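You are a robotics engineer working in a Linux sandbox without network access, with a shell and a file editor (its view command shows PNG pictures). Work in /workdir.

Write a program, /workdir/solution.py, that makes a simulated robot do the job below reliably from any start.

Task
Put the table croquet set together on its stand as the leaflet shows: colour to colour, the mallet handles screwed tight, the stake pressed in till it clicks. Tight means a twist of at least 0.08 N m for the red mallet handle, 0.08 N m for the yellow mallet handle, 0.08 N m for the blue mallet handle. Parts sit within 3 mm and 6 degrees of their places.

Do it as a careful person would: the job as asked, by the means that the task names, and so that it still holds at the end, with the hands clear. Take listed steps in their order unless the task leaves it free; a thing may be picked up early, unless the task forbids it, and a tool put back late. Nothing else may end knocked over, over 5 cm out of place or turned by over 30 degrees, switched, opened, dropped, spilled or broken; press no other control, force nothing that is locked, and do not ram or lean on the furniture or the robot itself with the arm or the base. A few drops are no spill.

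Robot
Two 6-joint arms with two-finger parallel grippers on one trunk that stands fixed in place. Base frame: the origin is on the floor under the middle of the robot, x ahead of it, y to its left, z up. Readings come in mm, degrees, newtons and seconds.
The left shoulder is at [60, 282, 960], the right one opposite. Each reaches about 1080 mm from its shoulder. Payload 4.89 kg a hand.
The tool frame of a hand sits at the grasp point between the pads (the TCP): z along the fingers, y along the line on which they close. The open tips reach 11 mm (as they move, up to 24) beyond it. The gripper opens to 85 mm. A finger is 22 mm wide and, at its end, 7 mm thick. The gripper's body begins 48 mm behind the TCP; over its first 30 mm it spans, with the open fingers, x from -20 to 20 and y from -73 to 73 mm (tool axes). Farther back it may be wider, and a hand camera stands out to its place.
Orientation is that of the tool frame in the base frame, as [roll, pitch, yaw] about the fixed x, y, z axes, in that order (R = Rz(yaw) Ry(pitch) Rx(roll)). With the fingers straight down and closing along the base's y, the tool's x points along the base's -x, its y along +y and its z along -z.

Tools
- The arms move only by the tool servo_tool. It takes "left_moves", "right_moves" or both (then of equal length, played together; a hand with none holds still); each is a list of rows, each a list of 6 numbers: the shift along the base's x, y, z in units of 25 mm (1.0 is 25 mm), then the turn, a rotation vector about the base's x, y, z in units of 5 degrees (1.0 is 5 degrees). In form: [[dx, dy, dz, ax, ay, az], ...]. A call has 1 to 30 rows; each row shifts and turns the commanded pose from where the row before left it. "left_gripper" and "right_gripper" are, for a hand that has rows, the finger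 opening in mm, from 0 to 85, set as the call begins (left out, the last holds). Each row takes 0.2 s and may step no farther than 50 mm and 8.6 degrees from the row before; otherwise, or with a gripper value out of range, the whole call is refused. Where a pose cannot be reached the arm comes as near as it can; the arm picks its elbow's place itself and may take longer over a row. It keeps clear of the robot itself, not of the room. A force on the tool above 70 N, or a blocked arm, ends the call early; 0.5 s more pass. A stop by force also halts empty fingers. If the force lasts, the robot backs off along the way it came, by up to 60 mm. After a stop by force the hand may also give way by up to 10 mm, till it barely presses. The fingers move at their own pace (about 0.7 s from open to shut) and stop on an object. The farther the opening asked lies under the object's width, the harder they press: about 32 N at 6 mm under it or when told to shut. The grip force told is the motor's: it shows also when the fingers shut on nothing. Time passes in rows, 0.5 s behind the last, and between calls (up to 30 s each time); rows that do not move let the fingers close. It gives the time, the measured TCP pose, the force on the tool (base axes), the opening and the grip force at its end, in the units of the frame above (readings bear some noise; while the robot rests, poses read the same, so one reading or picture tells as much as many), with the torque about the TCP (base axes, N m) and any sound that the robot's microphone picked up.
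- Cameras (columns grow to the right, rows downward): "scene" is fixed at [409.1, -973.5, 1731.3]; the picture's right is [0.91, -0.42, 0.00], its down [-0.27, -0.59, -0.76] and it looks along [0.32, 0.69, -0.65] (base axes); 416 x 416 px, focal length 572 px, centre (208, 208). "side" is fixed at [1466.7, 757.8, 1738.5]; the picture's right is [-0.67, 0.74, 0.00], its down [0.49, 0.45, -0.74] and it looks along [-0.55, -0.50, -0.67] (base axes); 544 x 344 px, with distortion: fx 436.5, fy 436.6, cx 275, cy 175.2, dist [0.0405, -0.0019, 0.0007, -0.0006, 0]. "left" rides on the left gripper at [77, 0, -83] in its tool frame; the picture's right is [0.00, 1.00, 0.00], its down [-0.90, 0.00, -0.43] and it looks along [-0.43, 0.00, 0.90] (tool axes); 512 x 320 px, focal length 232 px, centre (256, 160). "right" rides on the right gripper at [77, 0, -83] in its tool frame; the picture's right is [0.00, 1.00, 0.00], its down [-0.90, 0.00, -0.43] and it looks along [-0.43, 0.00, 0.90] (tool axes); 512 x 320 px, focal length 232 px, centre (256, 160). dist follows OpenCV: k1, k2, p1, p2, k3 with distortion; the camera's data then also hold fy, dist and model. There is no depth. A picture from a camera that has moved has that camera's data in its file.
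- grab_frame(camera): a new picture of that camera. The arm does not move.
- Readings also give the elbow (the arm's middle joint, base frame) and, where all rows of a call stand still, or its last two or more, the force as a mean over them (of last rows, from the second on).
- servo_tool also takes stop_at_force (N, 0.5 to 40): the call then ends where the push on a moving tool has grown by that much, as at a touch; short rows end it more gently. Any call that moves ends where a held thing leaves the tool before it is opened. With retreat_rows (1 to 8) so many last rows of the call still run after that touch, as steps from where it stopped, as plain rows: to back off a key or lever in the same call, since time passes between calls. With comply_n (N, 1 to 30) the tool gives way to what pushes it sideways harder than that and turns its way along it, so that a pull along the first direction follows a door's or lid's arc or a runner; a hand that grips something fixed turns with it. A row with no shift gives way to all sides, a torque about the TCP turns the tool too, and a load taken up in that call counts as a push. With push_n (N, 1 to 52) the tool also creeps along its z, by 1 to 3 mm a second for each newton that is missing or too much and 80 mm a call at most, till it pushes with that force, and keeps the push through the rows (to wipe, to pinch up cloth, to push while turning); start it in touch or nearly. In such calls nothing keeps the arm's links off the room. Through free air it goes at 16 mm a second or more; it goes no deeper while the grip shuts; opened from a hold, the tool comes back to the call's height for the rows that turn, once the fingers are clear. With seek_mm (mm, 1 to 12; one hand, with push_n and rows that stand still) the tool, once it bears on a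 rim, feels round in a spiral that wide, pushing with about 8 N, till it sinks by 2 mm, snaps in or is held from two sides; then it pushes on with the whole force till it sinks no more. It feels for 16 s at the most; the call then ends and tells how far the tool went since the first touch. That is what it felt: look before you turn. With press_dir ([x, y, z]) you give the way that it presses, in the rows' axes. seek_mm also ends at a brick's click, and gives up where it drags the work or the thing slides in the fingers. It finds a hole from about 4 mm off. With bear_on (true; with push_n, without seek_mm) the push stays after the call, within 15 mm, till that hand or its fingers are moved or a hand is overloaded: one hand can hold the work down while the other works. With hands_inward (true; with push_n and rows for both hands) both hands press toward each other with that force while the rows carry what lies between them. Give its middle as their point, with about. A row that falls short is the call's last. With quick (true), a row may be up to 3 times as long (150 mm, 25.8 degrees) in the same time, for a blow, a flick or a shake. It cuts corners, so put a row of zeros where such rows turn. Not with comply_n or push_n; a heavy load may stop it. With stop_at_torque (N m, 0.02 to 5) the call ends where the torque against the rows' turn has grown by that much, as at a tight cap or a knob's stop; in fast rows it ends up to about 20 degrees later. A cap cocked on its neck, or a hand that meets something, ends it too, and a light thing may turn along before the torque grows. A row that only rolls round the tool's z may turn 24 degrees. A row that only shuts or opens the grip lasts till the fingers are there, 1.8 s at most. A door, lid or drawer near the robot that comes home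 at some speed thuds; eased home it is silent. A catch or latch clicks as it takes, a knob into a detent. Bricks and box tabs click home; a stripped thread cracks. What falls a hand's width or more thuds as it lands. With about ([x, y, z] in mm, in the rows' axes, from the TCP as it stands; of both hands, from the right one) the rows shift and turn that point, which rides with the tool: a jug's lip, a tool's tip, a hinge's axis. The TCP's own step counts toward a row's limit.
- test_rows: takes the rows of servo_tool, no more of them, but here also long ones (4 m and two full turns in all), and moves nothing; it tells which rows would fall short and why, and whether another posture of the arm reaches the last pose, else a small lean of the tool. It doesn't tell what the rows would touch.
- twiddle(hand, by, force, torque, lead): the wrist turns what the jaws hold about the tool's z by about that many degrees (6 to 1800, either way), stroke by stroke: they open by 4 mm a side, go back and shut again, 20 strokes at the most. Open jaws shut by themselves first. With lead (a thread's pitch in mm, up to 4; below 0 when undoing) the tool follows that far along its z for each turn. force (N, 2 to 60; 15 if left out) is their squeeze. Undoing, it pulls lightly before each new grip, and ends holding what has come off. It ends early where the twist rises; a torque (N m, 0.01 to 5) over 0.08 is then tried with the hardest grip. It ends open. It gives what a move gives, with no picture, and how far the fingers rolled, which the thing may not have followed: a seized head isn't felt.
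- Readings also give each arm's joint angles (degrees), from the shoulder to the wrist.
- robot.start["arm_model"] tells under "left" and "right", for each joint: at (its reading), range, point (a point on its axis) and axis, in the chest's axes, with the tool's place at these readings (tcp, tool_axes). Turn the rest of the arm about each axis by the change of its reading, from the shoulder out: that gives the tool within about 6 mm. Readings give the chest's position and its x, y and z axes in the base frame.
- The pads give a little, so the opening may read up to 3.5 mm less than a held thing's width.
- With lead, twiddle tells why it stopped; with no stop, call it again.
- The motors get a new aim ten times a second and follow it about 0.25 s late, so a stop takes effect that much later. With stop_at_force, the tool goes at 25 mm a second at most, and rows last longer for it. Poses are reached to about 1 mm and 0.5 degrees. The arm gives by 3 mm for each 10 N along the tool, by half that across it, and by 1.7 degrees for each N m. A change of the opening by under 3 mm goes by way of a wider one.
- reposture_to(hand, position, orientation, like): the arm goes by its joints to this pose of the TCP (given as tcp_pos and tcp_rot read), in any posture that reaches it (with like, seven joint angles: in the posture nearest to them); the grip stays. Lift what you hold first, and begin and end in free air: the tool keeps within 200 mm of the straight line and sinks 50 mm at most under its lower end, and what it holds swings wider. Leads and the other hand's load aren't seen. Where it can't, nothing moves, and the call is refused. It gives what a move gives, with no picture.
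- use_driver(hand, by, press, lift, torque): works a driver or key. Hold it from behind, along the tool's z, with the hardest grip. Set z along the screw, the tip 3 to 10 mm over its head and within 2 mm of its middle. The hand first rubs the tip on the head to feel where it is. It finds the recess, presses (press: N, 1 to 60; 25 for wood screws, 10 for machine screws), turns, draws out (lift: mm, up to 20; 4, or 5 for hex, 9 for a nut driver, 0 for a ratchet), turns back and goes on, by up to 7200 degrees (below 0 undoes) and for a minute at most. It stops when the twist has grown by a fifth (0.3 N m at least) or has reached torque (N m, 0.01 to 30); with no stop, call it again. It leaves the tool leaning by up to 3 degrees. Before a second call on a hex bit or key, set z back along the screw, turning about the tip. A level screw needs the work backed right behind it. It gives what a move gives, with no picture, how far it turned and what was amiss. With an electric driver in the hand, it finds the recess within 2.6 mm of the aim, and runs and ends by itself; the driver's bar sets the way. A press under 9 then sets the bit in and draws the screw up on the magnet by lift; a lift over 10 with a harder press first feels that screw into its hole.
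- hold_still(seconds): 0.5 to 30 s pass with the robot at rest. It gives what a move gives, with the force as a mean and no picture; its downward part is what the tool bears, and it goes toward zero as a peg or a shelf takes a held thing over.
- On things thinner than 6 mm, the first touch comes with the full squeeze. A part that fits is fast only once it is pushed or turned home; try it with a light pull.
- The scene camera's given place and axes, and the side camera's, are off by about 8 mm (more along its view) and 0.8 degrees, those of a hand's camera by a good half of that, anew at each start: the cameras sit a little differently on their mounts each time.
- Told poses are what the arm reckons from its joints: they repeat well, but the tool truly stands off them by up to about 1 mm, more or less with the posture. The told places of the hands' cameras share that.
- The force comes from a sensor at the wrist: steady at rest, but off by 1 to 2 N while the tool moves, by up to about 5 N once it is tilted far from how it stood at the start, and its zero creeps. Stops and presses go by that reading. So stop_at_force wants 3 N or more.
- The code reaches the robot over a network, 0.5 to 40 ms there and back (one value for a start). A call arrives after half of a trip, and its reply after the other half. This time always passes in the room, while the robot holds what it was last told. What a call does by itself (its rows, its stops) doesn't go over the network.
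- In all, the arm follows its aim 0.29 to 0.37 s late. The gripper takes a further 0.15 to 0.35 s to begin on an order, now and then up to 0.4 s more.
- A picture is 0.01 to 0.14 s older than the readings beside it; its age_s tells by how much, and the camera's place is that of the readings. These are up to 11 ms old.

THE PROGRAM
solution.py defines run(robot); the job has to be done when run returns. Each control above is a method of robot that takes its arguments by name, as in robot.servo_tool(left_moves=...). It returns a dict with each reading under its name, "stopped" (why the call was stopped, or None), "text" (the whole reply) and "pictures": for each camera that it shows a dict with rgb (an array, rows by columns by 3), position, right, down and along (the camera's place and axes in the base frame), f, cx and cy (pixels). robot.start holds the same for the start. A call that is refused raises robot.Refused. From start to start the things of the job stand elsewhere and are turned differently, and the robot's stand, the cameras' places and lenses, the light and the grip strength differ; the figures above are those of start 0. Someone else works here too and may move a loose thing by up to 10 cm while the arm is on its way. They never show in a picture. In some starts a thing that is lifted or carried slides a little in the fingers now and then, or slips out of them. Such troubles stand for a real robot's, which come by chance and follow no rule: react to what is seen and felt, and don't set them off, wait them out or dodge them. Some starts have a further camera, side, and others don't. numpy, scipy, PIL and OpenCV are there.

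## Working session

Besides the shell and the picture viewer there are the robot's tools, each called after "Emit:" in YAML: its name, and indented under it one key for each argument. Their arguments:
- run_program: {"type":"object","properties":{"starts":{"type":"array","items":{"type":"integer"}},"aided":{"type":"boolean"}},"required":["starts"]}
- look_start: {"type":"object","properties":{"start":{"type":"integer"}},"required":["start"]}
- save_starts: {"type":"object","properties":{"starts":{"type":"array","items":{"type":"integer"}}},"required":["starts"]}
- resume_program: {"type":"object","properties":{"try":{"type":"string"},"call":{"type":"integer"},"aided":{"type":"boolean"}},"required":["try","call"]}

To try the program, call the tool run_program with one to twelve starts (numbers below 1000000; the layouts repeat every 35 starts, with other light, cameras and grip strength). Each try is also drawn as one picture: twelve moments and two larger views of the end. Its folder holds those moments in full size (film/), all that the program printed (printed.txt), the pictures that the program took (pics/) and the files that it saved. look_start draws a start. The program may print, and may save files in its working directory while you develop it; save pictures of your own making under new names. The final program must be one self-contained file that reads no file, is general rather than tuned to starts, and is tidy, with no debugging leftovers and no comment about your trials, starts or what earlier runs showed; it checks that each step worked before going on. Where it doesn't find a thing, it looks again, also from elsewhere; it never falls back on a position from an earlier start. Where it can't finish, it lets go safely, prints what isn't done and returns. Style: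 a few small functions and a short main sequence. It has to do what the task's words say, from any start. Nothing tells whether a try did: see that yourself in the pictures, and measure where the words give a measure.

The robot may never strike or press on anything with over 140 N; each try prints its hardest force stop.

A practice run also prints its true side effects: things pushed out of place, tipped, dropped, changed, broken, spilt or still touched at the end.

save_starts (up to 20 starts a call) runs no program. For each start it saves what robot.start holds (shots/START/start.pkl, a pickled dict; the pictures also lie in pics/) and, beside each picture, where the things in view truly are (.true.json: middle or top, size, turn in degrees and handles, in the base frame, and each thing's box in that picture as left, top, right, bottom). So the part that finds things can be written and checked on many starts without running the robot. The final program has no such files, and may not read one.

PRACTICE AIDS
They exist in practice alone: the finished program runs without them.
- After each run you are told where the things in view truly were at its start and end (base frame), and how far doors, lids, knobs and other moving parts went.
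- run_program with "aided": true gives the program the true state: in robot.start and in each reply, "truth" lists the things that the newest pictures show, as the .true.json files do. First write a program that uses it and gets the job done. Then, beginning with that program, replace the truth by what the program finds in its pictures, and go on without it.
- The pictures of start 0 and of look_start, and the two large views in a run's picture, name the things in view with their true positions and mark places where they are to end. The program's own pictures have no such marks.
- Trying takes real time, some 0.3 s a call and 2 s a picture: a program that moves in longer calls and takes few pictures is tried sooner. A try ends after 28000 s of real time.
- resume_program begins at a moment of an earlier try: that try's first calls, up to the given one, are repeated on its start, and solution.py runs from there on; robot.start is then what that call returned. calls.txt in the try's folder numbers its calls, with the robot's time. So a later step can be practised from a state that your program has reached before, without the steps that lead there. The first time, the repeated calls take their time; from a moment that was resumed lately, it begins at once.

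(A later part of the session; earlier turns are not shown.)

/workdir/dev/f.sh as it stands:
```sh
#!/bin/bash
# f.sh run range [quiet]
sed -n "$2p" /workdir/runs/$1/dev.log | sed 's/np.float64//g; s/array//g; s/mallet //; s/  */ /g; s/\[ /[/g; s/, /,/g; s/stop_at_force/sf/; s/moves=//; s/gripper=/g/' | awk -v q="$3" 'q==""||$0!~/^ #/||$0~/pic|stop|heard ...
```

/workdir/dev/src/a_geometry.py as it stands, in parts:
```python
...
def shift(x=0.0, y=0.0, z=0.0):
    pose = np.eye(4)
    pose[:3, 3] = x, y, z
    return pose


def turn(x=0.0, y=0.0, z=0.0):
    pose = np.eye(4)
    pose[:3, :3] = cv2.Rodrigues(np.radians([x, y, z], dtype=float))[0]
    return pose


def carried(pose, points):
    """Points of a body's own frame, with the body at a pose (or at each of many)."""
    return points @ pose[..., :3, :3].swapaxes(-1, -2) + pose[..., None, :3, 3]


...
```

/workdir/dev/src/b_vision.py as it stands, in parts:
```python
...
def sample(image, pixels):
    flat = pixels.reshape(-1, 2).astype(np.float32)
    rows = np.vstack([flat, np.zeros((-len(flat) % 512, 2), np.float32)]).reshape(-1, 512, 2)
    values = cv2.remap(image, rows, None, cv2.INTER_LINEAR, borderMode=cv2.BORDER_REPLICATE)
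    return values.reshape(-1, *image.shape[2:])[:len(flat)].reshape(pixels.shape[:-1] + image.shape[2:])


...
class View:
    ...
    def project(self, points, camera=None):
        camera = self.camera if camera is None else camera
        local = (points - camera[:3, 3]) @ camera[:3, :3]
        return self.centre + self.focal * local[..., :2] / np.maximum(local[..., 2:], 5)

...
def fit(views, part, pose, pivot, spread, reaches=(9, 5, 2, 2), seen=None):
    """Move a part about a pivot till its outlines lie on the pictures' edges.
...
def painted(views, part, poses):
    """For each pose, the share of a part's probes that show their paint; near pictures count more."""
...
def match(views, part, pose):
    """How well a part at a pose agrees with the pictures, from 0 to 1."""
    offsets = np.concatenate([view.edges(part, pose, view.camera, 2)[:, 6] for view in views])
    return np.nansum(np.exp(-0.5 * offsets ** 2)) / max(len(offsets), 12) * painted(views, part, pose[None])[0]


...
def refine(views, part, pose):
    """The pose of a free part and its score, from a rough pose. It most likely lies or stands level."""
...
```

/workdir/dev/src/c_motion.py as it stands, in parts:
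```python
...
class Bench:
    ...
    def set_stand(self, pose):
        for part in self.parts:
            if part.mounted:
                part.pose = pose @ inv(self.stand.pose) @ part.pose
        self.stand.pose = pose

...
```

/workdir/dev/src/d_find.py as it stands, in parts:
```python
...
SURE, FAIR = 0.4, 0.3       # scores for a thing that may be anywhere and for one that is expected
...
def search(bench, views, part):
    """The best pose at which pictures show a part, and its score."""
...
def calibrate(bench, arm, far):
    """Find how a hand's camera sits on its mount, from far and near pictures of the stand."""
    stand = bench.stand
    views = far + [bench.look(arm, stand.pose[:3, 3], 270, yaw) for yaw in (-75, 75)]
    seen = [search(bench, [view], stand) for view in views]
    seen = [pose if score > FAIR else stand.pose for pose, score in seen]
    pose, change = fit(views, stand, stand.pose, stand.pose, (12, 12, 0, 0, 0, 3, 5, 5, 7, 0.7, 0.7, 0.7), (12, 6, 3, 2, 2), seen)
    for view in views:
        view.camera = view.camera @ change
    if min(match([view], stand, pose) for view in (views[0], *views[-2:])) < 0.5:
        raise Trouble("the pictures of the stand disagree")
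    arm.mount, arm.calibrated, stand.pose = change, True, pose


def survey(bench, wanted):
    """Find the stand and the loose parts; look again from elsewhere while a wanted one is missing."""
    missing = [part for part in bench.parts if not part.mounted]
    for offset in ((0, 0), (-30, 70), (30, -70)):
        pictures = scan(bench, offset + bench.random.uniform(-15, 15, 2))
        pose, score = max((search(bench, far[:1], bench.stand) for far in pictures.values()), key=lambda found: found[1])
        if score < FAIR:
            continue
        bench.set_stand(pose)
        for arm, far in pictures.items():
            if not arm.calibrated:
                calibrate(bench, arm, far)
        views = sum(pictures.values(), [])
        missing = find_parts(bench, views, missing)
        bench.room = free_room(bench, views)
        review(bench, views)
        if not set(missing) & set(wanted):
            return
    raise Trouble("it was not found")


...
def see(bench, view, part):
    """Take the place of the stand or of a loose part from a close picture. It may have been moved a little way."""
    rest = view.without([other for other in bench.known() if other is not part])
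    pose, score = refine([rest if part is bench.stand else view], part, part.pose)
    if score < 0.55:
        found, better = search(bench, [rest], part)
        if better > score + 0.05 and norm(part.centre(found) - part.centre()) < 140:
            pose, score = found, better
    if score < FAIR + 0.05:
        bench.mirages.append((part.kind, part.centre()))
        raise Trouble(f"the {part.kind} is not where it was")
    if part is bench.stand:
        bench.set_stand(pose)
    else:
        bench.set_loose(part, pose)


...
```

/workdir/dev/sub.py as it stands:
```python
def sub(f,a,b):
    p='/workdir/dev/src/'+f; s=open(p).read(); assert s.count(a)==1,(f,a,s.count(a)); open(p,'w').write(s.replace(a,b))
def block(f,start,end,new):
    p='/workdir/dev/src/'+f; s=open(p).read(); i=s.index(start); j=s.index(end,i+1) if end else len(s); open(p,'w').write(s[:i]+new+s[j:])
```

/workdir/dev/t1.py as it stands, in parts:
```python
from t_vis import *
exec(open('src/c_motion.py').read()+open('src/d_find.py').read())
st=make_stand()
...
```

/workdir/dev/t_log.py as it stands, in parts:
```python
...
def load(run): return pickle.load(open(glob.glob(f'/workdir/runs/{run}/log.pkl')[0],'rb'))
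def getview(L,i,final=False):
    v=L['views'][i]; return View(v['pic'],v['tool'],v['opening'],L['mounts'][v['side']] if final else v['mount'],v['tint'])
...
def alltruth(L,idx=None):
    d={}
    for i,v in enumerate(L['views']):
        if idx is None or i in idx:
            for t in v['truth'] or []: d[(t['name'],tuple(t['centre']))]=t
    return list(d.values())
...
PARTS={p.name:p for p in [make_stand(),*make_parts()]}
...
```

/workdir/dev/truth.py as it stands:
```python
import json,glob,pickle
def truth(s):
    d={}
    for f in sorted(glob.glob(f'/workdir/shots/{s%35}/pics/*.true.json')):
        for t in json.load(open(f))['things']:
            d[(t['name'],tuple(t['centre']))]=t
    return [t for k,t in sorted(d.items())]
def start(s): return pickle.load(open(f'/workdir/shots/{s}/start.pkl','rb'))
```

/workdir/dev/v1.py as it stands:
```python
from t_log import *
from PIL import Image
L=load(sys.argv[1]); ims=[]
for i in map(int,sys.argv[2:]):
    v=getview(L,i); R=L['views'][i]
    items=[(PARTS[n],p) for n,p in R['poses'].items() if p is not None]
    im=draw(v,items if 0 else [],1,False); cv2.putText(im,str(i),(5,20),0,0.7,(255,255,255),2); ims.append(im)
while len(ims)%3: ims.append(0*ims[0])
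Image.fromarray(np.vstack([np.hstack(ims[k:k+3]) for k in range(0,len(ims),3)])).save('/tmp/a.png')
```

View /tmp/a.png

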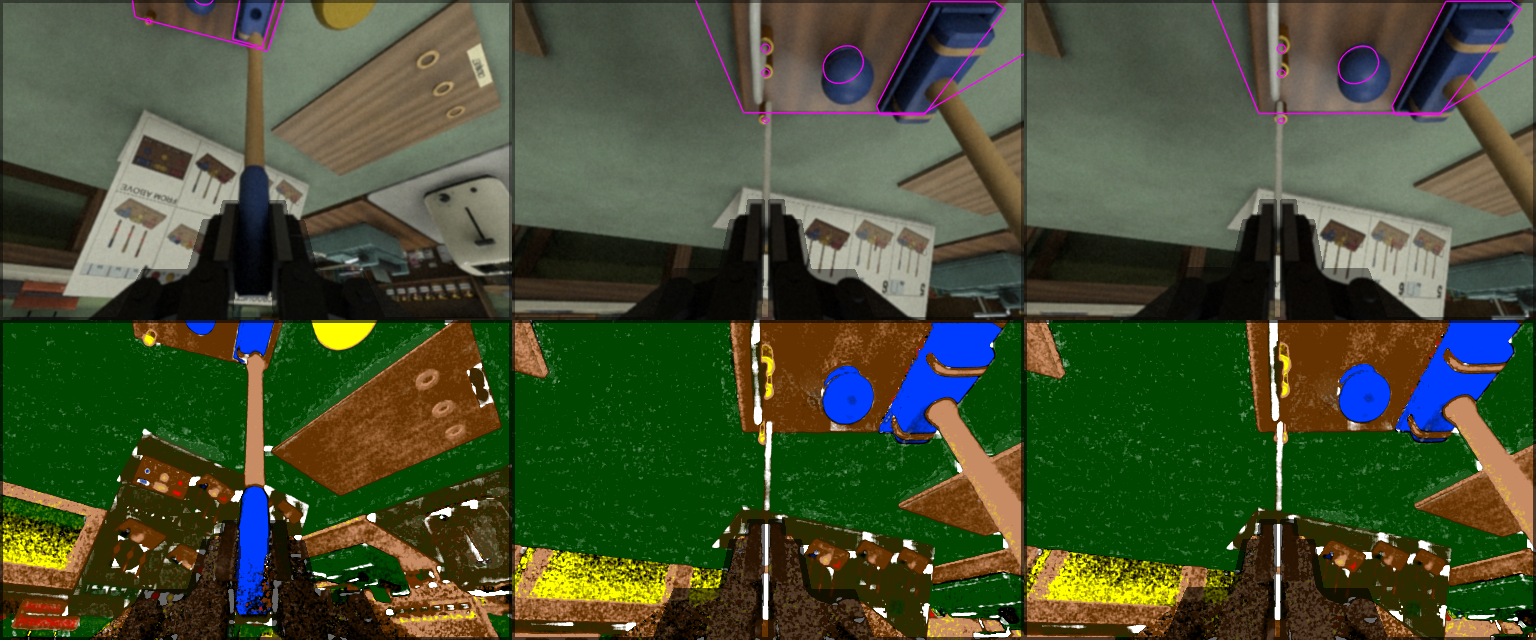

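```bash
cd /workdir/dev; cat > t6.py <<'E'
from t5 import *
L=load('030_start226'); st=PARTS['stand']
T=[t for t in alltruth(L) if t['name']=='croquet stand'][0]; S=shift(*T['centre'][:2],740)@turn(z=T['yaw']); print(T['centre'],T['yaw'])
for i in (0,1,3,4,5,6,7,8,9):
    v=getview(L,i)
    best=max((refine([v],st,S@turn(z=a)) for a in (0,180)),key=lambda r:r[1]); p,s=best
    pts=carried(p,np.array([q for q,_ in st.probes],float)); px=v.project(pts)
    vals=[float(sample(v.blot[c],x[None])[0]) if sample(v.open,x[None])[0]>.5 else -1 for x,(_,c) in zip(px,st.probes)]
    print(i,p[:3,3],round(s,2),round(painted([v],st,p[None])[0],2),' '.join('%s%d'%(c[0],9.9*x) if x>=0 else '..' for x,(_,c) in zip(vals,st.probes)))
E
python3 t6.py
```

```text
[835.0, 51.0, 758.0] 21.0
0 [831.2  44.9 740. ] 0.7 0.97 y9 r9 r9 r8 r9 r9 r9 w9 w9 y9 y9 y9 y8 y9 y9 w9 w9 .. .. b6 .. .. .. w9 .. w9 w9 w9 w9 w9 w9 .. ..
1 [833.7  39.6 740. ] 0.66 0.99 y9 r9 r9 r9 r9 r9 r9 w9 w9 y9 y9 y9 y9 y9 y9 w9 w9 b9 b9 b9 b8 b9 b7 w9 w9 w9 w9 w9 w9 w9 w9 w9 w9
3 [839.9  51.7 740. ] 0.41 0.74 y2 r9 r8 r9 r9 r8 r8 w9 w9 y5 y1 y9 y8 y4 y3 w9 w9 b1 b2 b3 b3 b0 b0 w9 w9 w9 w9 w9 w9 w9 w9 w9 w9
4 [837.7  55.8 740. ] 0.65 0.96 y9 r8 r9 .. r9 r9 r9 w9 w9 y9 y9 y9 y9 y9 y9 w9 w9 b9 b8 b9 b9 b5 b4 w9 w9 w9 w9 w9 w9 w9 w9 w9 w9
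5 [841.5  59.3 740. ] 0.3 0.61 .. .. .. .. .. .. .. w9 w9 .. .. .. .. .. y7 w9 w9 .. .. .. .. b5 b2 w9 w9 w9 w9 w9 w9 w9 w9 w9 w9
6 [831.   55.2 740. ] 0.52 0.96 y9 r9 r9 r9 r9 r2 r7 w9 w9 y9 y9 y9 y9 y8 y9 w9 w9 b9 b9 b9 .. b9 b9 w9 w9 w9 w9 .. w9 w9 w9 w9 w9
7 [835.5  46.7 740. ] 0.46 0.95 y9 r9 r9 r9 r9 r9 r9 w9 w9 y9 y9 y9 y9 y9 y9 w9 w9 .. .. .. .. b6 b1 w9 w9 .. w9 w9 w9 w9 w9 w9 w9
8 [834.7  50.5 740. ] 0.52 1.0 y9 r9 r9 r9 r9 r9 r9 w9 w9 y9 y9 y9 y9 y9 y9 w9 w9 b9 b9 b9 b9 b9 b9 w9 w9 w9 w9 w9 w9 .. w9 w9 w9
9 [833.7  51.1 740. ] 0.59 0.99 y9 r9 r9 r9 r9 r9 r9 w9 w9 y9 y9 y9 y9 y9 y9 w9 w9 b9 b8 b9 b9 b9 b9 w9 w9 w9 w9 w9 w9 w9 w9 w9 w9
```

```bash
cd /workdir/dev; python3 - <<'E'
from sub import *
sub('d_find.py','''    seen = [search(bench, [view], stand) for view in views]
    seen = [pose if score > FAIR else stand.pose for pose, score in seen]
''','''    seen = [max(search(bench, [view], stand), refine([view], stand, stand.pose), key=lambda found: found[1]) for view in views]
    seen = [pose if score > FAIR else stand.pose for pose, score in seen]
''')
sub('d_find.py','''    if min(match([view], stand, pose) for view in (views[0], *views[-2:])) < 0.5:
''','''    scores = [match([view], stand, pose) for view in views]
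    if min(max(scores[:-2]), *scores[-2:]) < 0.45:
''')
sub('d_find.py','''        pose, score = max((search(bench, far[:1], bench.stand) for far in pictures.values()), key=lambda found: found[1])
''','''        views = sum(pictures.values(), [])
        pose, score = max((search(bench, [view], bench.stand) for view in views), key=lambda found: found[1])
''')
sub('d_find.py','''        views = sum(pictures.values(), [])
        missing = find_parts''','''        missing = find_parts''')
sub('d_find.py','''    pose, score = refine([rest if part is bench.stand else view], part, part.pose)
''','''    probes = carried(part.pose, np.array([point for point, _ in part.probes], float))
    if part is bench.stand and sample(rest.open, rest.project(probes)).sum() < 6:       # only a corner of it shows
        return bench.set_stand(fit([rest], part, part.pose, part.pose, (3, 3, 0, 0, 0, 0.5), (6, 3, 2))[0])
    pose, score = refine([rest if part is bench.stand else view], part, part.pose)
''')
E
W=190 ./f.sh 030_start214 1,3000 | grep -n -E "slip|FAILED|=====|thud" | cut -c1-190
```

```text
1:===== install red head real 0
2:===== survey real 0
76:===== install yellow head real 194
88:FAILED it slipped out of the fingers
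89:===== recover yellow head real 212
90:===== survey real 212
118:===== install yellow head real 254
140:===== install blue head real 297
164:===== install red ball real 336
165:===== survey real 336
234:===== install yellow ball real 454
256:===== install blue ball real 489
278:===== install red handle real 518
312:===== install yellow handle real 697
343:===== install blue handle real 859
376:===== install hoop 1 real 1051
402:===== install hoop 2 real 1094
427:===== install hoop 3 real 1127
467:===== install hoop 4 real 1188
479:FAILED it slipped out of the fingers
480:===== recover hoop 4 real 1208
481:===== survey real 1208
505:===== install hoop 4 real 1238
538:FAILED the fingers did not close on it
539:===== recover hoop 4 real 1280
540:===== survey real 1280
564:===== install hoop 4 real 1312
597:FAILED the fingers did not close on it
598:===== recover hoop 4 real 1368
599:===== survey real 1368
623:===== install hoop 4 real 1402
656:FAILED the fingers did not close on it
```

```bash
cd /workdir/dev; W=210 ./f.sh 030_start214 76,88;  W=210 ./f.sh 030_start214 467,479; W=210 ./f.sh 030_start214 500,538
```

```text
===== install yellow head real 194
plan yellow head left hold [0. -0. 24.] z [-0.0,0.0,-1.0] w 26 o 44 
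 #39 t102 L8 Lg44.0 -> [791.4,147.3,847.1] [180,0,-143] F [-0.2,-0.2,-0.2] o 44.0
 #40 pic 13 left
see yellow head [0.61] at [792. 147. 751.] err [0. -0.8 -2. ] tilt 0.0/0 dyaw -0.1 
 #41 t104 L4 -> [792.0,146.8,815.3] [180,0,-143] F [0.1,0.2,0.5] o 44.0
 #42 t106 L5 sf=6 -> [791.9,147.1,774.4] [-180,0,-143] F [0.4,-0.1,0.4] o 44.0
 #43 t109 L1 Lg0.0 -> [791.9,147.1,774.6] [-180,0,-143] F [0.6,-0.2,0.5] o 26.0
grasp yellow head tare -0.5 o 26.0 
 #44 t110 L5 -> [792.1,147.1,802.4] [-180,0,-143] F [0.0,0.4,-0.9] o 26.0
 #45 t112 L3 -> [791.8,147.1,819.5] [-180,0,-143] F [0.0,0.1,-0.6] o 26.0
 #46 t113 L7 -> [799.5,60.6,840.2] [180,0,-173] F [-0.3,-0.8,-0.2] o 0.0 stopped in row 7 (left hand): the held thing left the tool; the commanded pose is now the measured one
FAILED it slipped out of the fingers

===== install hoop 4 real 1188
plan hoop 4 right hold [-0. 0. 76.5] z [0.0,0.0,-1.0] w 3 o 21 
 #283 t808 R17 -> [663.5,-342.3,894.8] [180,0,92] F [1.3,-0.1,-0.5] o 24.0
 #284 pic 67 right
see hoop 4 [0.78] at [663. -341. 782.] err [-0.9 1.6 0. ] tilt 0.1/2 dyaw 0.3 
 #285 t810 R4 -> [663.0,-341.7,864.2] [-180,0,91] F [0.9,-0.3,-0.7] o 24.0
 #286 t812 R4 sf=6 -> [662.9,-341.9,824.0] [-180,0,91] F [1.3,-0.4,-0.7] o 24.0
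 #287 t814 R1 Rg0.0 -> [662.9,-342.0,824.0] [180,0,91] F [1.3,-0.4,-0.2] o 3.2
grasp hoop 4 tare 0.7 o 3.2 
 #288 t816 R5 -> [662.6,-341.6,852.4] [180,0,91] F [1.4,-0.3,-1.4] o 3.2
 #289 t817 R3 -> [663.2,-342.6,868.7] [180,0,91] F [1.0,-0.2,-1.0] o 3.2
 #290 t820 R19 -> [793.7,-121.5,899.2] [-180,0,163] F [0.7,0.2,-0.8] o 0.0 stopped in row 13 (right hand): the held thing left the tool; the commanded pose is now the measured one
FAILED it slipped out of the fingers

in_seat yellow ball [0.75] [-0.4 -0. -0.2] lean 0.0 at [734. -4. 778.] err [-0.2 -1.1 -0.2] 
in_seat blue ball [0.86] [-0.4 -0.1 -0.2] lean -0.0 at [820. 16. 778.] err [0.5 -1.4 -0.2] 
in_seat hoop 1 [0.64] [-0.6 0.1 -0.1] lean 0.1 at [643. -78. 794.] err [-0.2 -1.2 -0.1] tilt 0.3/0 dyaw -0.1 
in_seat hoop 2 [0.71] [-0.6 0. 0. ] lean -0.0 at [699. -65. 794.] err [-0.7 -1.4 0. ] tilt 0.3/0 dyaw -0.1 
in_seat hoop 3 [0.6] [-0.7 0.1 0. ] lean 2.3 at [790. -43. 794.] err [-0.6 -0.9 0. ] tilt 2.3/2 dyaw -0.0 
===== install hoop 4 real 1238
 #304 t848 R17 -> [762.0,-166.6,870.6] [180,0,140] F [1.0,-0.3,-0.6] o 0.0
 #305 pic 74 right
see hoop 4 [0.96] at [759. -162. 747.] err [-1. -0.3 1. ] tilt 89.6/90 dyaw 0.0 
 #306 t852 R20 -> [759.9,-158.4,870.8] [-180,0,-100] F [1.3,-0.5,-0.6] o 0.0
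 #307 pic 75 right
see hoop 4 [0.97] at [759. -162. 747.] err [-0.9 -0.5 0.5] tilt 89.6/90 dyaw -0.4 
locate hoop 4 at [759. -162. 746.] err [-0.7 -0.3 0.4] tilt 90.4/90 dyaw 0.0 
plan hoop 4 right hold [-21. 21.7 27.8] z [-0.0,-0.97,-0.26] w 3 o 11 
 #308 t856 R12 Rg11.0 -> [771.8,-158.7,838.6] [-167,-15,-163] F [-0.3,-0.8,0.0] o 10.9
 #309 pic 76 right
study hoop 4 at [759. -162. 747.] err [-0.6 -0.4 0.6] tilt 90.5/90 dyaw 0.0 
 #310 t857 R4 -> [765.9,-167.6,810.4] [-167,-15,-163] F [-0.1,-0.9,0.1] o 10.9
 #311 t860 R5 sf=6 -> [759.5,-178.7,775.9] [-167,-15,-163] F [-0.1,-1.1,1.2] o 10.9 stopped in row 4 (right hand): the force on the tool changed by as much as was asked; the commanded pose now lies on the row's
 #312 t861 R1 Rg0.0 -> [759.5,-178.6,776.3] [-167,-15,-163] F [0.1,-1.0,1.1] o 0.0
 #313 t862 R1 Rg11.0 -> [759.5,-178.6,776.3] [-167,-15,-163] F [0.1,-0.8,-0.2] o 10.9
 #314 t864 R6 -> [771.7,-158.9,841.4] [-167,-15,-163] F [-0.3,-0.9,-0.5] o 10.9
 #315 t867 R11 -> [763.1,-164.7,870.3] [180,0,140] F [1.4,-0.1,-1.1] o 10.9
 #316 pic 77 right
see hoop 4 [0.96] at [760. -165. 747.] err [-0.3 -0.8 0.1] tilt 90.5/90 dyaw -0.1 
 #317 t872 R20 -> [761.0,-161.8,870.4] [180,0,-100] F [1.1,-0.6,-0.9] o 10.9
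 #318 pic 78 right
see hoop 4 [0.97] at [760. -164. 746.] err [-0.4 -0.4 -1. ] tilt 90.5/90 dyaw -0.2 
locate hoop 4 at [760. -165. 747.] err [-0.3 -0.8 0. ] tilt 90.8/90 dyaw -0.1 
plan hoop 4 right hold [-21. 21.7 16.2] z [-0.0,-0.97,0.26] w 3 o 11 
 #319 t876 R11 -> [727.2,-177.1,838.7] [-166,14,-155] F [1.8,-0.1,0.0] o 10.9
 #320 pic 79 right
study hoop 4 at [760. -165. 747.] err [-0.3 -0.7 0. ] tilt 90.8/90 dyaw 0.1 
 #321 t877 R4 -> [736.5,-181.1,810.7] [-166,14,-155] F [1.6,-0.2,0.2] o 10.9
 #322 t879 R5 sf=6 -> [746.6,-183.7,785.2] [-166,14,-155] F [1.3,0.0,0.7] o 10.9 stopped in row 3 (right hand): the force on the tool changed by as much as was asked; the commanded pose now lies on the row's li
 #323 t880 R1 Rg11.0 -> [745.7,-184.5,785.0] [-166,14,-155] F [1.4,0.3,-0.2] o 10.9
 #324 t882 R6 -> [723.7,-175.5,850.8] [-167,14,-155] F [2.0,0.0,-0.3] o 10.9
grasp TROUBLE the fingers did not close on it [0.96,0.97,0.96,0.97]
FAILED the fingers did not close on it
```

```bash
cd /workdir/dev; W=210 ./f.sh 030_start229 1,3000 | grep -n -E "slip|FAILED|=====|thud" | cut -c1-150 | tail -22; python3 v1.py 030_start214 74 75 76 77 79 72
```

```text
261:===== install blue handle real 737
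296:===== install hoop 1 real 906
322:===== install hoop 2 real 952
347:===== install hoop 3 real 993
376:===== install hoop 4 real 1058
411:FAILED it does not sit in its place
412:===== recover hoop 4 real 1145
413:===== survey real 1145
438:===== install hoop 4 real 1183
480:FAILED no way was found to take it
481:===== recover hoop 4 real 1254
482:===== survey real 1254
506:===== install hoop 4 real 1291
532:FAILED no way was found to take it
533:===== recover hoop 4 real 1326
534:===== survey real 1326
557:===== install hoop 4 real 1353
583:FAILED no way was found to take it
584:===== recover hoop 4 real 1402
585:===== survey real 1402
608:===== install hoop 4 real 1442
634:FAILED no way was found to take it
```

View /tmp/a.png

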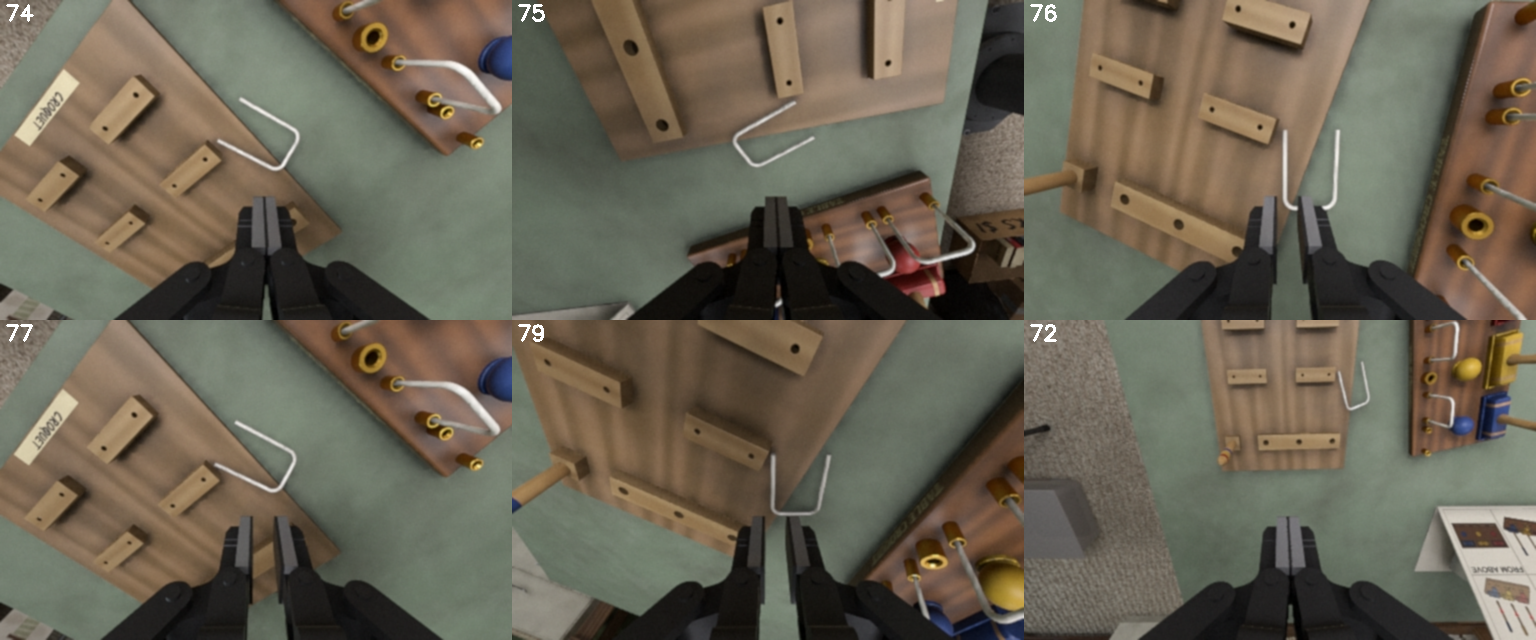

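```bash
cd /workdir/dev; W=200 ./f.sh 030_start229 376,411;  W=200 ./f.sh 030_start229 438,480 q
```

```text
===== install hoop 4 real 1058
plan hoop 4 right hold [-8.5 0. 81.2] z [0.5,0.0,-0.87] w 3 o 21 
 #238 t721 R16 -> [676.5,-301.6,890.4] [180,30,91] F [0.7,0.6,0.1] o 20.9
 #239 pic 51 right
see hoop 4 [0.6] at [678. -343. 782.] err [-0.2 2.3 0. ] tilt 0.1/2 dyaw 1.1 
 #240 t723 R4 -> [677.1,-313.9,864.0] [180,30,91] F [0.5,1.0,0.0] o 20.9
 #241 t725 R5 sf=6 -> [678.1,-334.2,828.7] [-180,30,91] F [0.5,0.9,-0.1] o 20.9
 #242 t727 R1 Rg0.0 -> [678.1,-334.1,828.8] [-180,30,91] F [0.3,1.0,0.1] o 3.6
grasp hoop 4 tare -0.0 o 3.6 
 #243 t728 R5 -> [678.2,-334.1,857.2] [-180,30,91] F [0.5,0.8,-0.3] o 3.6
 #244 t730 R3 -> [677.9,-334.3,873.4] [-180,30,91] F [0.3,0.7,-0.6] o 3.6
 #245 t735 L22 -> [659.9,460.3,1089.5] [180,0,-180] F [-0.1,-0.5,-0.2] o 24.5
 #246 t743 R30 -> [754.5,-160.7,976.5] [168,21,-108] F [-0.1,-0.4,1.9] o 3.6
 #247 t747 R16 -> [841.1,108.5,885.5] [-179,30,-90] F [0.0,-0.5,1.9] o 3.6
 #248 pic 52 right
leg_tip ((-0.0),(1.375),0) 
see_load [] at [841. 117. 839.] err [-0.5 -2.7 -0.3] tilt 0.4/1 dyaw 0.1 hold [-8.6 -0.8 80.8] 
see stand [0.81] at [784. 13. 758.] err [1.1 0.8 0. ] dyaw -0.0 
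 #249 t749 R4 -> [842.9,109.1,862.6] [-180,30,-90] F [0.4,-0.3,1.6] o 3.6
 #250 t750 R7 sf=8 -> [843.5,108.3,856.0] [-180,30,-90] F [0.2,-1.8,2.7] o 3.6 stopped in row 5 (right hand): the force on the tool changed by as much as was asked; the commanded pose now lies on the 
 #251 t752 R3 -> [842.5,110.4,863.0] [-180,30,-90] F [0.0,-0.1,1.7] o 3.6
 #252 t753 R4 -> [843.1,109.0,885.7] [-180,30,-90] F [-0.3,-0.4,1.7] o 3.6
 #253 pic 53 right
leg_tip ((-0.0),(0.875),0) 
see_load [] at [841. 118. 839.] err [-0.6 -2.2 -0.1] tilt 0.2/1 dyaw -0.3 hold [-8.6 -1.7 80.8] 
see stand [0.79] at [784. 13. 758.] err [1. 0.8 0. ] dyaw -0.0 
 #254 t755 R4 -> [843.7,111.3,862.8] [-180,30,-90] F [-0.1,-0.3,2.1] o 3.6
 #255 t757 R8 sf=8 -> [843.1,111.8,842.8] [180,30,-90] F [-0.1,2.6,3.2] o 3.6
 #256 t758 R1 Rg21.0 -> [843.5,111.1,843.0] [-180,30,-90] F [0.0,-0.4,1.8] o 20.9
 #257 t760 R6 -> [843.2,76.6,903.8] [-180,30,-90] F [-0.4,-0.2,1.9] o 20.9
 #258 t766 R27 -> [660.6,-460.5,1088.9] [180,0,180] F [0.1,0.0,0.8] o 20.9
 #259 t771 L20 -> [841.9,118.0,913.6] [-180,0,90] F [-0.6,-0.8,0.2] o 24.5
 #260 pic 54 left
see stand [0.83] at [783. 12. 758.] err [0.4 -0.2 0. ] dyaw -0.1 
in_seat hoop 4 [0.07] [-0. 0. 0.] lean 0.1 at [842. 117. 794.] err [0.5 57.7 0. ] tilt 0.1/0 dyaw -0.1 
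FAILED it does not sit in its place

===== install hoop 4 real 1183
 #276 pic 61 left
see hoop 4 [0.96] at [896. 122. 743.] err [-1.1 0.6 0.7] tilt 90.0/90 dyaw -0.3 
 #278 pic 62 left
see hoop 4 [0.95] at [896. 121. 742.] err [-1.2 0.4 0.4] tilt 90.0/90 dyaw -0.4 
locate hoop 4 at [896. 121. 742.] err [-1. 0.5 0.2] tilt 90.2/90 dyaw -0.3 
plan hoop 4 left hold [-21. 22.5 22. ] z [-0.0,-1.0,0.0] w 3 o 11 
 #280 pic 63 left
study hoop 4 at [896. 121. 742.] err [-0.6 0.2 0.4] tilt 90.2/90 dyaw -0.3 
 #282 t816 L5 sf=6 -> [883.1,101.2,764.3] [-180,0,176] F [-0.9,-0.2,1.2] o 10.8 stopped in row 5 (left hand): the force on the tool changed by as much as was asked; the commanded pose now lies on the 
 #287 pic 64 left
see hoop 4 [0.96] at [897. 124. 742.] err [-1. -0.2 0.2] tilt 90.2/90 dyaw -0.2 
 #289 pic 65 left
see hoop 4 [0.94] at [897. 124. 743.] err [-1.1 -0.5 0.8] tilt 90.2/90 dyaw -0.0 
locate hoop 4 at [897. 124. 742.] err [-0.9 -0.3 -0. ] tilt 89.8/90 dyaw -0.1 
plan hoop 4 NO PLAN of 148 
 #291 pic 66 left
see hoop 4 [0.96] at [897. 124. 742.] err [-1.2 -0.3 0.4] tilt 89.8/90 dyaw -0.1 
 #293 pic 67 left
see hoop 4 [0.96] at [897. 124. 743.] err [-1.2 -0.5 0.8] tilt 89.8/90 dyaw -0.1 
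locate hoop 4 at [897. 124. 742.] err [-1.1 -0.3 0.4] tilt 89.8/90 dyaw -0.1 
plan hoop 4 NO PLAN of 148 
 #295 pic 68 left
see hoop 4 [0.95] at [897. 124. 742.] err [-1.3 -0.2 0.5] tilt 89.9/90 dyaw -0.1 
 #297 pic 69 left
see hoop 4 [0.96] at [897. 124. 742.] err [-0.9 -0.3 0.3] tilt 89.9/90 dyaw -0.2 
locate hoop 4 at [897. 124. 742.] err [-1.1 -0.3 0.3] tilt 89.9/90 dyaw -0.1 
plan hoop 4 NO PLAN of 148 
grasp TROUBLE no way was found to take it [0.96,0.95,0.96,0.94,0.96,0.96,0.95,0.96]
FAILED no way was found to take it
```

```bash
cd /workdir/dev; W=210 ./f.sh 030_start225 1,3000 | grep -n -E "slip|FAILED|=====|thud" | cut -c1-190 | tail -32
```

```text
1:===== install red head real 1
2:===== survey real 1
75:===== install yellow head real 148
92:FAILED it slipped out of the fingers
93:===== recover yellow head real 179
94:===== survey real 179
96:FAILED the left arm did not get there (stopped in row 1 (left hand): the held thing left the tool; the commanded pose is now the measured one)
97:FAILED the left arm did not get there (stopped in row 1 (left hand): the held thing left the tool; the commanded pose is now the measured one)
98:===== install yellow head real 180
180:FAILED it cannot be handed over
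181:===== recover yellow head real 256
187:===== survey real 270
217:===== install yellow head real 316
240:===== install blue head real 359
252:FAILED it slipped out of the fingers
```

```bash
cd /workdir/dev; W=250 ./f.sh 030_start225 75,187 | cut -c1-215 | grep -v "^ #.*pic" | head -100; W=250 ./f.sh 030_start225 240,252 | tail -5
```

```text
===== install yellow head real 148
plan yellow head left hold [-0. 0. 24.] z [0.0,0.0,-1.0] w 26 o 44 
 #38 t94 L15 Lg44.0 -> [633.6,267.4,853.4] [-180,0,118] F [-0.3,0.3,-0.2] o 43.9
see yellow head [0.66] at [634. 267. 759.] err [0.8 0.1 -2.3] tilt 0.0/0 dyaw -1.4 
 #40 t95 L4 -> [633.9,267.5,822.1] [180,0,118] F [0.3,0.1,-0.2] o 43.6
 #41 t98 L4 sf=6 -> [633.3,267.5,783.5] [180,0,118] F [-0.9,-0.3,-0.3] o 43.6
 #42 t100 L1 Lg0.0 -> [633.3,267.5,783.4] [180,0,118] F [0.1,-1.1,-0.6] o 25.9
grasp yellow head tare 0.2 o 25.9 
 #43 t102 L5 -> [633.1,267.3,811.0] [-180,0,118] F [-0.2,-0.3,-0.9] o 25.9
 #44 t103 L3 -> [633.3,267.4,828.5] [180,0,118] F [0.3,-0.3,-0.8] o 25.9
 #45 t108 R24 -> [659.3,-460.2,1090.0] [-180,0,-180] F [0.3,0.3,0.0] o 34.0
 #46 t112 L17 -> [801.7,-43.0,843.1] [180,0,-178] F [-0.5,-0.4,-1.2] o 25.9
see_load [0.5] at [802. -43. 818.] err [1.3 0.2 -2.7] tilt 0.1/0 dyaw 0.2 hold [0.6 0.1 24.8] 
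see stand [0.78] at [802. 6. 758.] err [0.7 0.4 0. ] dyaw 0.3 
 #48 t114 L4 -> [802.9,-43.9,819.9] [180,0,-178] F [-0.2,0.1,-0.4] o 0.0
FAILED it slipped out of the fingers
===== recover yellow head real 179
===== survey real 179
 #49 t115 L16 -> [802.9,-43.7,819.8] [180,0,-178] F [-0.9,0.2,-0.4] o 0.0 stopped in row 1 (left hand): the held thing left the tool; the commanded pose is now the measured one
FAILED the left arm did not get there (stopped in row 1 (left hand): the held thing left the tool; the commanded pose is now the measured one)
FAILED the left arm did not get there (stopped in row 1 (left hand): the held thing left the tool; the commanded pose is now the measured one)
===== install yellow head real 180
plan yellow head right hold [0. -0. 24.] z [-0.0,0.0,-1.0] w 26 o 44 
 #50 t121 L27 -> [660.1,458.9,1089.9] [-180,0,-180] F [0.7,-0.8,-0.9] o 0.0
 #51 t126 R22 Rg44.0 -> [803.2,-44.1,911.3] [180,0,-178] F [0.1,0.0,0.0] o 43.9
search yellow head [0.36,0.52,0.56,0.26,0.57,0.61] [820. -44. 775.] tilt 0 
see yellow head [0.27,0.36,0.52,0.56,0.26,0.57,0.61] at [820. -44. 775.] err [15.8 -0.2 2.5] tilt 0.0/0 dyaw -0.6 
study yellow head at [820. -44. 775.] err [15.8 -0.2 2.5] tilt 90.0/0 dyaw -0.6 
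plan yellow head NO PLAN of 64 
 #53 t129 R8 -> [823.8,-47.0,899.1] [-180,0,146] F [0.1,0.6,0.0] o 43.9
search yellow head [0.33,0.43,0.35,0.53,0.55,0.43] [802. -42. 775.] tilt 0 
see yellow head [0.51,0.33,0.43,0.35,0.53,0.55,0.43] at [815. -41. 777.] err [11.5 2.6 4.4] tilt 102.3/0 dyaw 0.6 
 #55 t134 R20 -> [814.7,-35.8,900.9] [180,0,-94] F [0.8,0.2,0.3] o 43.9
see yellow head [0.58] at [815. -46. 778.] err [10.7 -2. 5.4] tilt 88.6/0 dyaw -0.2 
locate yellow head at [814. -45. 774.] err [10.3 -0.5 1.4] tilt 83.2/0 dyaw -0.1 
plan yellow head right hold [0. 12.6 3.4] z [-0.0,-0.97,-0.26] w 66 o 74 
 #57 t136 R5 Rg74.0 -> [812.7,-57.1,857.3] [-179,8,-88] F [0.8,0.0,-0.1] o 74.0
study yellow head at [814. -44. 774.] err [9.9 0.4 1.3] tilt 83.2/0 dyaw -0.0 
 #59 t137 R4 -> [813.1,-50.9,826.5] [-179,8,-88] F [0.4,-0.2,0.3] o 74.0
 #60 t139 R4 sf=6 -> [813.8,-47.5,803.0] [-179,8,-88] F [0.9,-0.4,1.3] o 74.4 stopped in row 2 (right hand): the force on the tool changed by as much as was asked; the commanded pose now lies on the row's line,as fa
 #61 t140 R1 Rg74.0 -> [813.8,-47.5,803.1] [-179,8,-88] F [0.6,-0.2,0.8] o 74.4
 #62 t142 R6 -> [812.8,-57.8,872.5] [-179,8,-88] F [0.5,-0.2,-0.4] o 74.0
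 #63 t146 R20 -> [818.0,-45.1,896.8] [-180,0,146] F [0.2,0.0,-0.1] o 74.0
search yellow head [0.17,0.39,0.19,0.45,0.23,0.16] [818. -44. 772.] tilt 3 
see yellow head [0.33,0.17,0.39,0.19,0.45,0.23,0.16] at [818. -44. 772.] err [13.9 -0.3 -0.9] tilt 2.6/0 dyaw 0.1 
 #65 t151 R20 -> [818.2,-39.6,895.4] [180,0,-94] F [0.1,0.1,0.1] o 74.0
search yellow head [0.16,0.44,0.27,0.29,0.43,0.36] [802. -49. 775.] tilt 0 
see yellow head [0.45,0.16,0.44,0.27,0.29,0.43,0.36] at [814. -45. 775.] err [9.9 -1.4 1.9] tilt 2.6/0 dyaw -0.4 
locate yellow head at [814. -44. 773.] err [9.6 -0.4 -0.1] tilt 3.9/0 dyaw 0.1 
plan yellow head right hold [-6.2 0. 23.2] z [0.26,0.0,-0.97] w 26 o 44 
 #67 t153 R1 Rg44.0 -> [818.2,-39.6,895.4] [180,0,-94] F [0.3,0.1,0.3] o 43.9
 #68 t157 R15 -> [790.0,-39.8,864.0] [-176,15,-177] F [0.6,-0.4,-0.2] o 43.9
see yellow head [0.59] at [814. -44. 772.] err [10.2 0.3 -0.7] tilt 19.7/0 dyaw 0.5 
plan yellow head right hold [-6.2 0. 23.2] z [0.26,0.0,-0.97] w 26 o 44 
 #70 t159 R5 -> [820.6,-40.4,865.7] [-178,-5,-177] F [-0.3,0.1,0.2] o 43.9
search yellow head [0.22,0.4,0.32,0.35,0.07,0.46] [790. -41. 794.] tilt 98 
see yellow head [0.55,0.22,0.4,0.32,0.35,0.07,0.46] at [815. -44. 772.] err [10.6 -0. -1. ] tilt 36.8/0 dyaw -1.2 
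plan yellow head right hold [-12. 0. 20.8] z [0.5,0.0,-0.87] w 26 o 44 
 #72 t161 R3 -> [826.5,-40.4,865.6] [-178,-7,-178] F [-0.4,0.1,0.8] o 43.9
search yellow head [0.27,0.28,0.63,0.16,0.64,0.3] [802. -41. 775.] tilt 24 
see yellow head [0.49,0.27,0.28,0.63,0.16,0.64,0.3] at [802. -41. 775.] err [-1.8 2.8 2.3] tilt 24.0/0 dyaw 0.3 
study yellow head at [802. -41. 775.] err [-1.8 2.8 2.3] tilt 156.0/0 dyaw 0.3 
plan yellow head right hold [-0. -8.5 -14.7] z [0.0,0.5,0.87] w 66 o 74 
 #74 t165 R16 Rg74.0 -> [798.6,-50.3,861.6] [-178,6,-87] F [0.6,0.2,0.1] o 74.0
study yellow head at [802. -44. 775.] err [-2.4 -0.4 2.2] tilt 155.9/0 dyaw 0.2 
 #76 t166 R4 -> [800.2,-50.1,831.4] [-178,6,-87] F [0.6,0.2,0.2] o 74.0
 #77 t169 R4 sf=6 -> [801.4,-46.4,792.2] [-178,6,-88] F [0.6,-0.2,0.1] o 74.0
 #78 t171 R1 Rg0.0 -> [801.8,-46.4,792.8] [-178,6,-88] F [0.9,-0.7,2.7] o 66.0
grasp yellow head tare -0.2 o 66.0 [4.0s]
 #79 t173 R5 -> [801.8,-46.4,820.2] [-178,6,-88] F [0.9,-0.3,-0.5] o 66.0
 #80 t174 R3 -> [801.5,-46.6,837.9] [-178,6,-88] F [0.8,-0.4,-0.5] o 66.0
plan yellow head NO PLAN of 12 
plan yellow head NO PLAN of 12 
plan yellow head NO PLAN of 12 
plan yellow head NO PLAN of 12 
plan yellow head NO PLAN of 12 
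plan yellow head NO PLAN of 12 
plan yellow head NO PLAN of 12 
plan yellow head NO PLAN of 12 
plan yellow head NO PLAN of 12 
plan yellow head NO PLAN of 12 
plan yellow head NO PLAN of 12 
plan yellow head NO PLAN of 12 
plan yellow head NO PLAN of 12 
plan yellow head NO PLAN of 12 
plan yellow head NO PLAN of 12 
plan yellow head NO PLAN of 12 
plan yellow head NO PLAN of 12 
plan yellow head NO PLAN of 12 
plan yellow head NO PLAN of 12 
plan yellow head NO PLAN of 12 
hold_out TROUBLE it cannot be handed over []
grasp TROUBLE it cannot be handed over []
FAILED it cannot be handed over
===== recover yellow head real 256
 #81 t179 R16 -> [624.5,151.3,833.4] [180,0,-180] F [0.3,-0.3,-0.3] o 66.0
 #82 t182 R6 sf=4 -> [624.6,151.2,775.6] [180,0,-180] F [0.2,0.5,0.6] o 66.0 stopped in row 4 (right hand): the force on the tool changed by as much as was asked; the commanded pose now lies on the row's line,as far
 #83 t184 R1 Rg84.0 -> [624.6,151.2,775.6] [180,0,-180] F [0.1,0.0,0.3] o 84.0
 #84 t186 R6 -> [624.9,150.0,845.7] [180,0,-180] F [0.1,-0.1,-0.3] o 84.0
put_down right 
 #118 t262 L5 -> [841.3,452.0,811.5] [-180,0,-155] F [-0.3,-0.3,-1.4] o 25.9
 #119 t263 L3 -> [841.1,451.9,829.3] [-180,0,-155] F [-0.6,-0.3,-1.2] o 25.9
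 #120 t268 L26 -> [746.8,77.3,848.9] [180,0,-172] F [-0.2,-0.2,-0.7] o 0.0 stopped in row 21 (left hand): the held thing left the tool; the commanded pose is now the measured one
FAILED it slipped out of the fingers
```

```bash
cd /workdir/dev; W=170 ./f.sh 030_start229 446,456; python3 v1.py 030_start229 51 52 53 61 62 63
```

```text
plan hoop 4 left hold [-21. 22.5 22. ] z [-0.0,-1.0,0.0] w 3 o 11 
 #279 t812 L9 Lg11.0 -> [883.0,101.5,834.8] [-179,0,176] F [-0.5,0.0,0.1] o 10.8
 #280 pic 63 left
study hoop 4 at [896. 121. 742.] err [-0.6 0.2 0.4] tilt 90.2/90 dyaw -0.3 
 #281 t813 L4 -> [883.0,101.6,805.1] [-179,0,176] F [-0.4,0.0,0.4] o 10.8
 #282 t816 L5 sf=6 -> [883.1,101.2,764.3] [-180,0,176] F [-0.9,-0.2,1.2] o 10.8 stopped in row 5 (left hand): the force on the tool changed by as much as was asked; the c
 #283 t817 L1 Lg0.0 -> [883.2,101.2,766.7] [-180,0,176] F [-0.9,-0.9,4.9] o 0.0
 #284 t819 L1 Lg11.0 -> [883.3,101.3,766.9] [-180,0,176] F [-0.6,-0.1,0.2] o 10.8
 #285 t821 L6 -> [883.5,101.0,834.5] [-180,0,176] F [-1.1,-0.5,-0.4] o 10.8
 #286 t824 L13 -> [896.7,116.7,866.1] [-180,0,100] F [-0.8,-0.2,-0.2] o 10.8
 #287 pic 64 left
```

View /tmp/a.png

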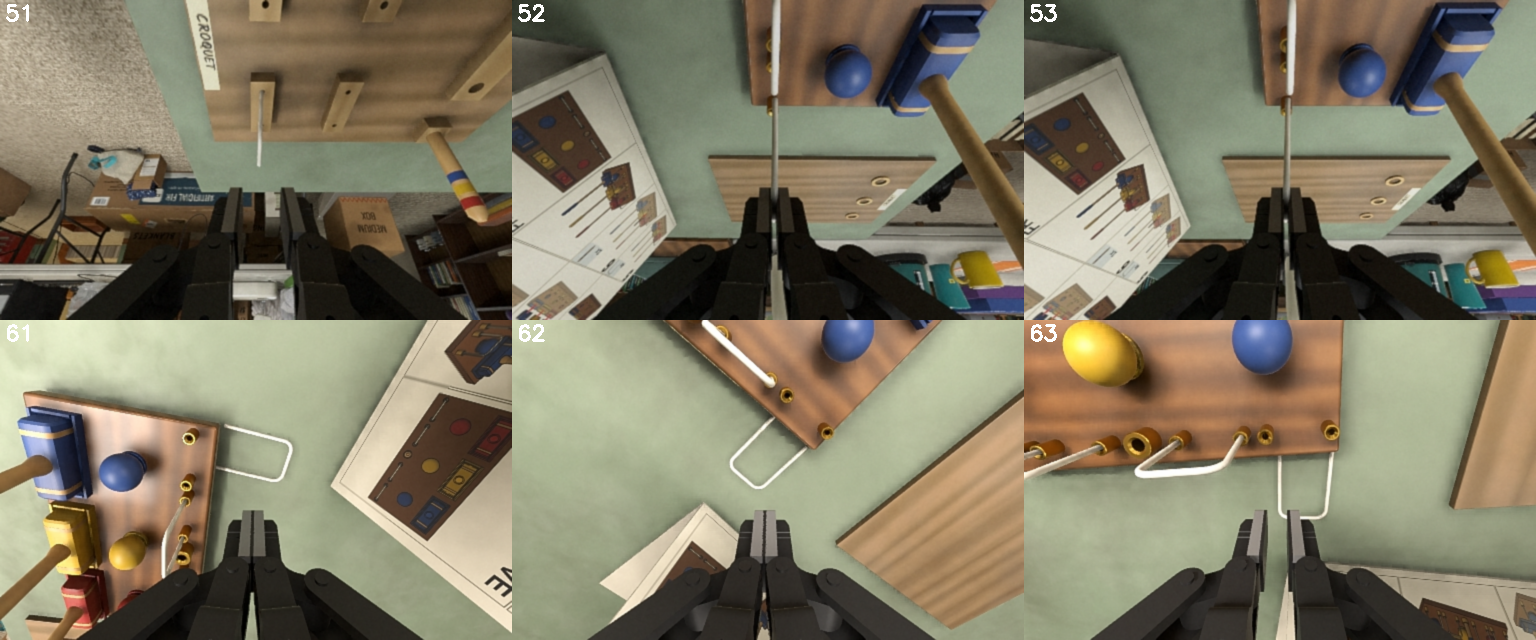

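```bash
cd /workdir/dev; cat tail_only.py tail_drop.py; for r in $(ls /workdir/runs | grep -E "^02[0-9]|^030"); do f=/workdir/runs/$r/dev.log; [ -f $f ] && grep -B1 -E "gripper=0.0" $f | grep -A1 -E "stop_at_force=6 -> \[[0-9. -]+, [0-9. -]+, 7[67][0-9]\.[0-9]\].* o 1[01]\." | sed "s/^/$r/; s/stopped in row.*/STOP/; s/_moves//" | cut -c1-140; done | grep -v "\-\-$" | head -40
```

```text
_next_part = next_part
def next_part(bench):
    return next((p for p in bench.parts if p.kind in _KINDS and not p.done and p.failures < PATIENCE), None)
_KINDS = ('hoop',)
_travel = Bench.travel
_DROPS = None
def _drop_travel(self, arm, goal, opening=None):
    global _DROPS
    if _DROPS is None:
        _DROPS = dict(_PLANS[int(abs(arm.robot.start['left_tcp_pos'][0]) * 10) % len(_PLANS)]); note('DROPS', _DROPS)
    if arm.load and arm.load[0].name in _DROPS:
        path = fold(self.route(arm, goal, arm.opening)); k = int(len(path) * _DROPS.pop(arm.load[0].name))
        if k: arm.follow(path[:k][::-2][::-1])
        note('INJECT drop', arm.load[0].name, arm.pose[:3, 3]); arm.grip(arm.opening + 8); arm.grip(0)
    return _travel(self, arm, goal, opening)
Bench.travel = _drop_travel
def next_part(bench):
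    return next((p for p in bench.parts if p.name in _NAMES and not p.done and p.failures < PATIENCE), None)
_NAMES = ('red mallet head', 'yellow mallet head', 'red mallet handle', 'yellow mallet handle', 'hoop 1', 'hoop 2', 'stake')
_PLANS = [{'yellow mallet head': 0.8, 'red mallet handle': 0.6, 'yellow mallet handle': 0.0, 'stake': 0.85, 'hoop 1': 0.5, 'hoop 2': 0.95}]
_MAXFAIL = 16
030_start214   #311 t860  Rmoves=5 stop_at_force=6 -> [759.5, -178.7, 775.9] [-167, -15, -163] F [-0.1, -1.1, 1.2] o 10.9 STOP
030_start214   #312 t861  Rmoves=1 Rgripper=0.0 -> [759.5, -178.6, 776.3] [-167, -15, -163] F [0.1, -1.0, 1.1] o 0.0
030_start214   #345 t924  Rmoves=5 stop_at_force=6 -> [775.3, -174.6, 775.7] [-166, -15, -162] F [-0.3, -0.5, 1.6] o 10.9 STOP
030_start214   #346 t925  Rmoves=1 Rgripper=0.0 -> [775.3, -174.5, 776.0] [-166, -15, -162] F [-0.4, -0.8, 1.3] o 0.0
030_start214   #379 t988  Rmoves=5 stop_at_force=6 -> [760.3, -181.7, 775.8] [-166, -15, -161] F [-0.7, -1.1, 1.3] o 10.9 STOP
030_start214   #380 t990  Rmoves=1 Rgripper=0.0 -> [760.3, -181.6, 776.1] [-166, -15, -161] F [-0.3, -1.2, 1.5] o 0.0
030_start220   #378 t974  Rmoves=5 stop_at_force=6 -> [719.3, -393.5, 764.0] [-180, 0, 164] F [0.7, -0.3, 0.0] o 10.9 STOP
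030_start220   #379 t975  Rmoves=1 Rgripper=0.0 -> [719.5, -393.4, 766.3] [-180, 0, 164] F [-0.4, 0.0, 5.2] o 0.0
030_start229   #282 t816  Lmoves=5 stop_at_force=6 -> [883.1, 101.2, 764.3] [-180, 0, 176] F [-0.9, -0.2, 1.2] o 10.8 STOP
030_start229   #283 t817  Lmoves=1 Lgripper=0.0 -> [883.2, 101.2, 766.7] [-180, 0, 176] F [-0.9, -0.9, 4.9] o 0.0grep: warning: stray \ before -
```

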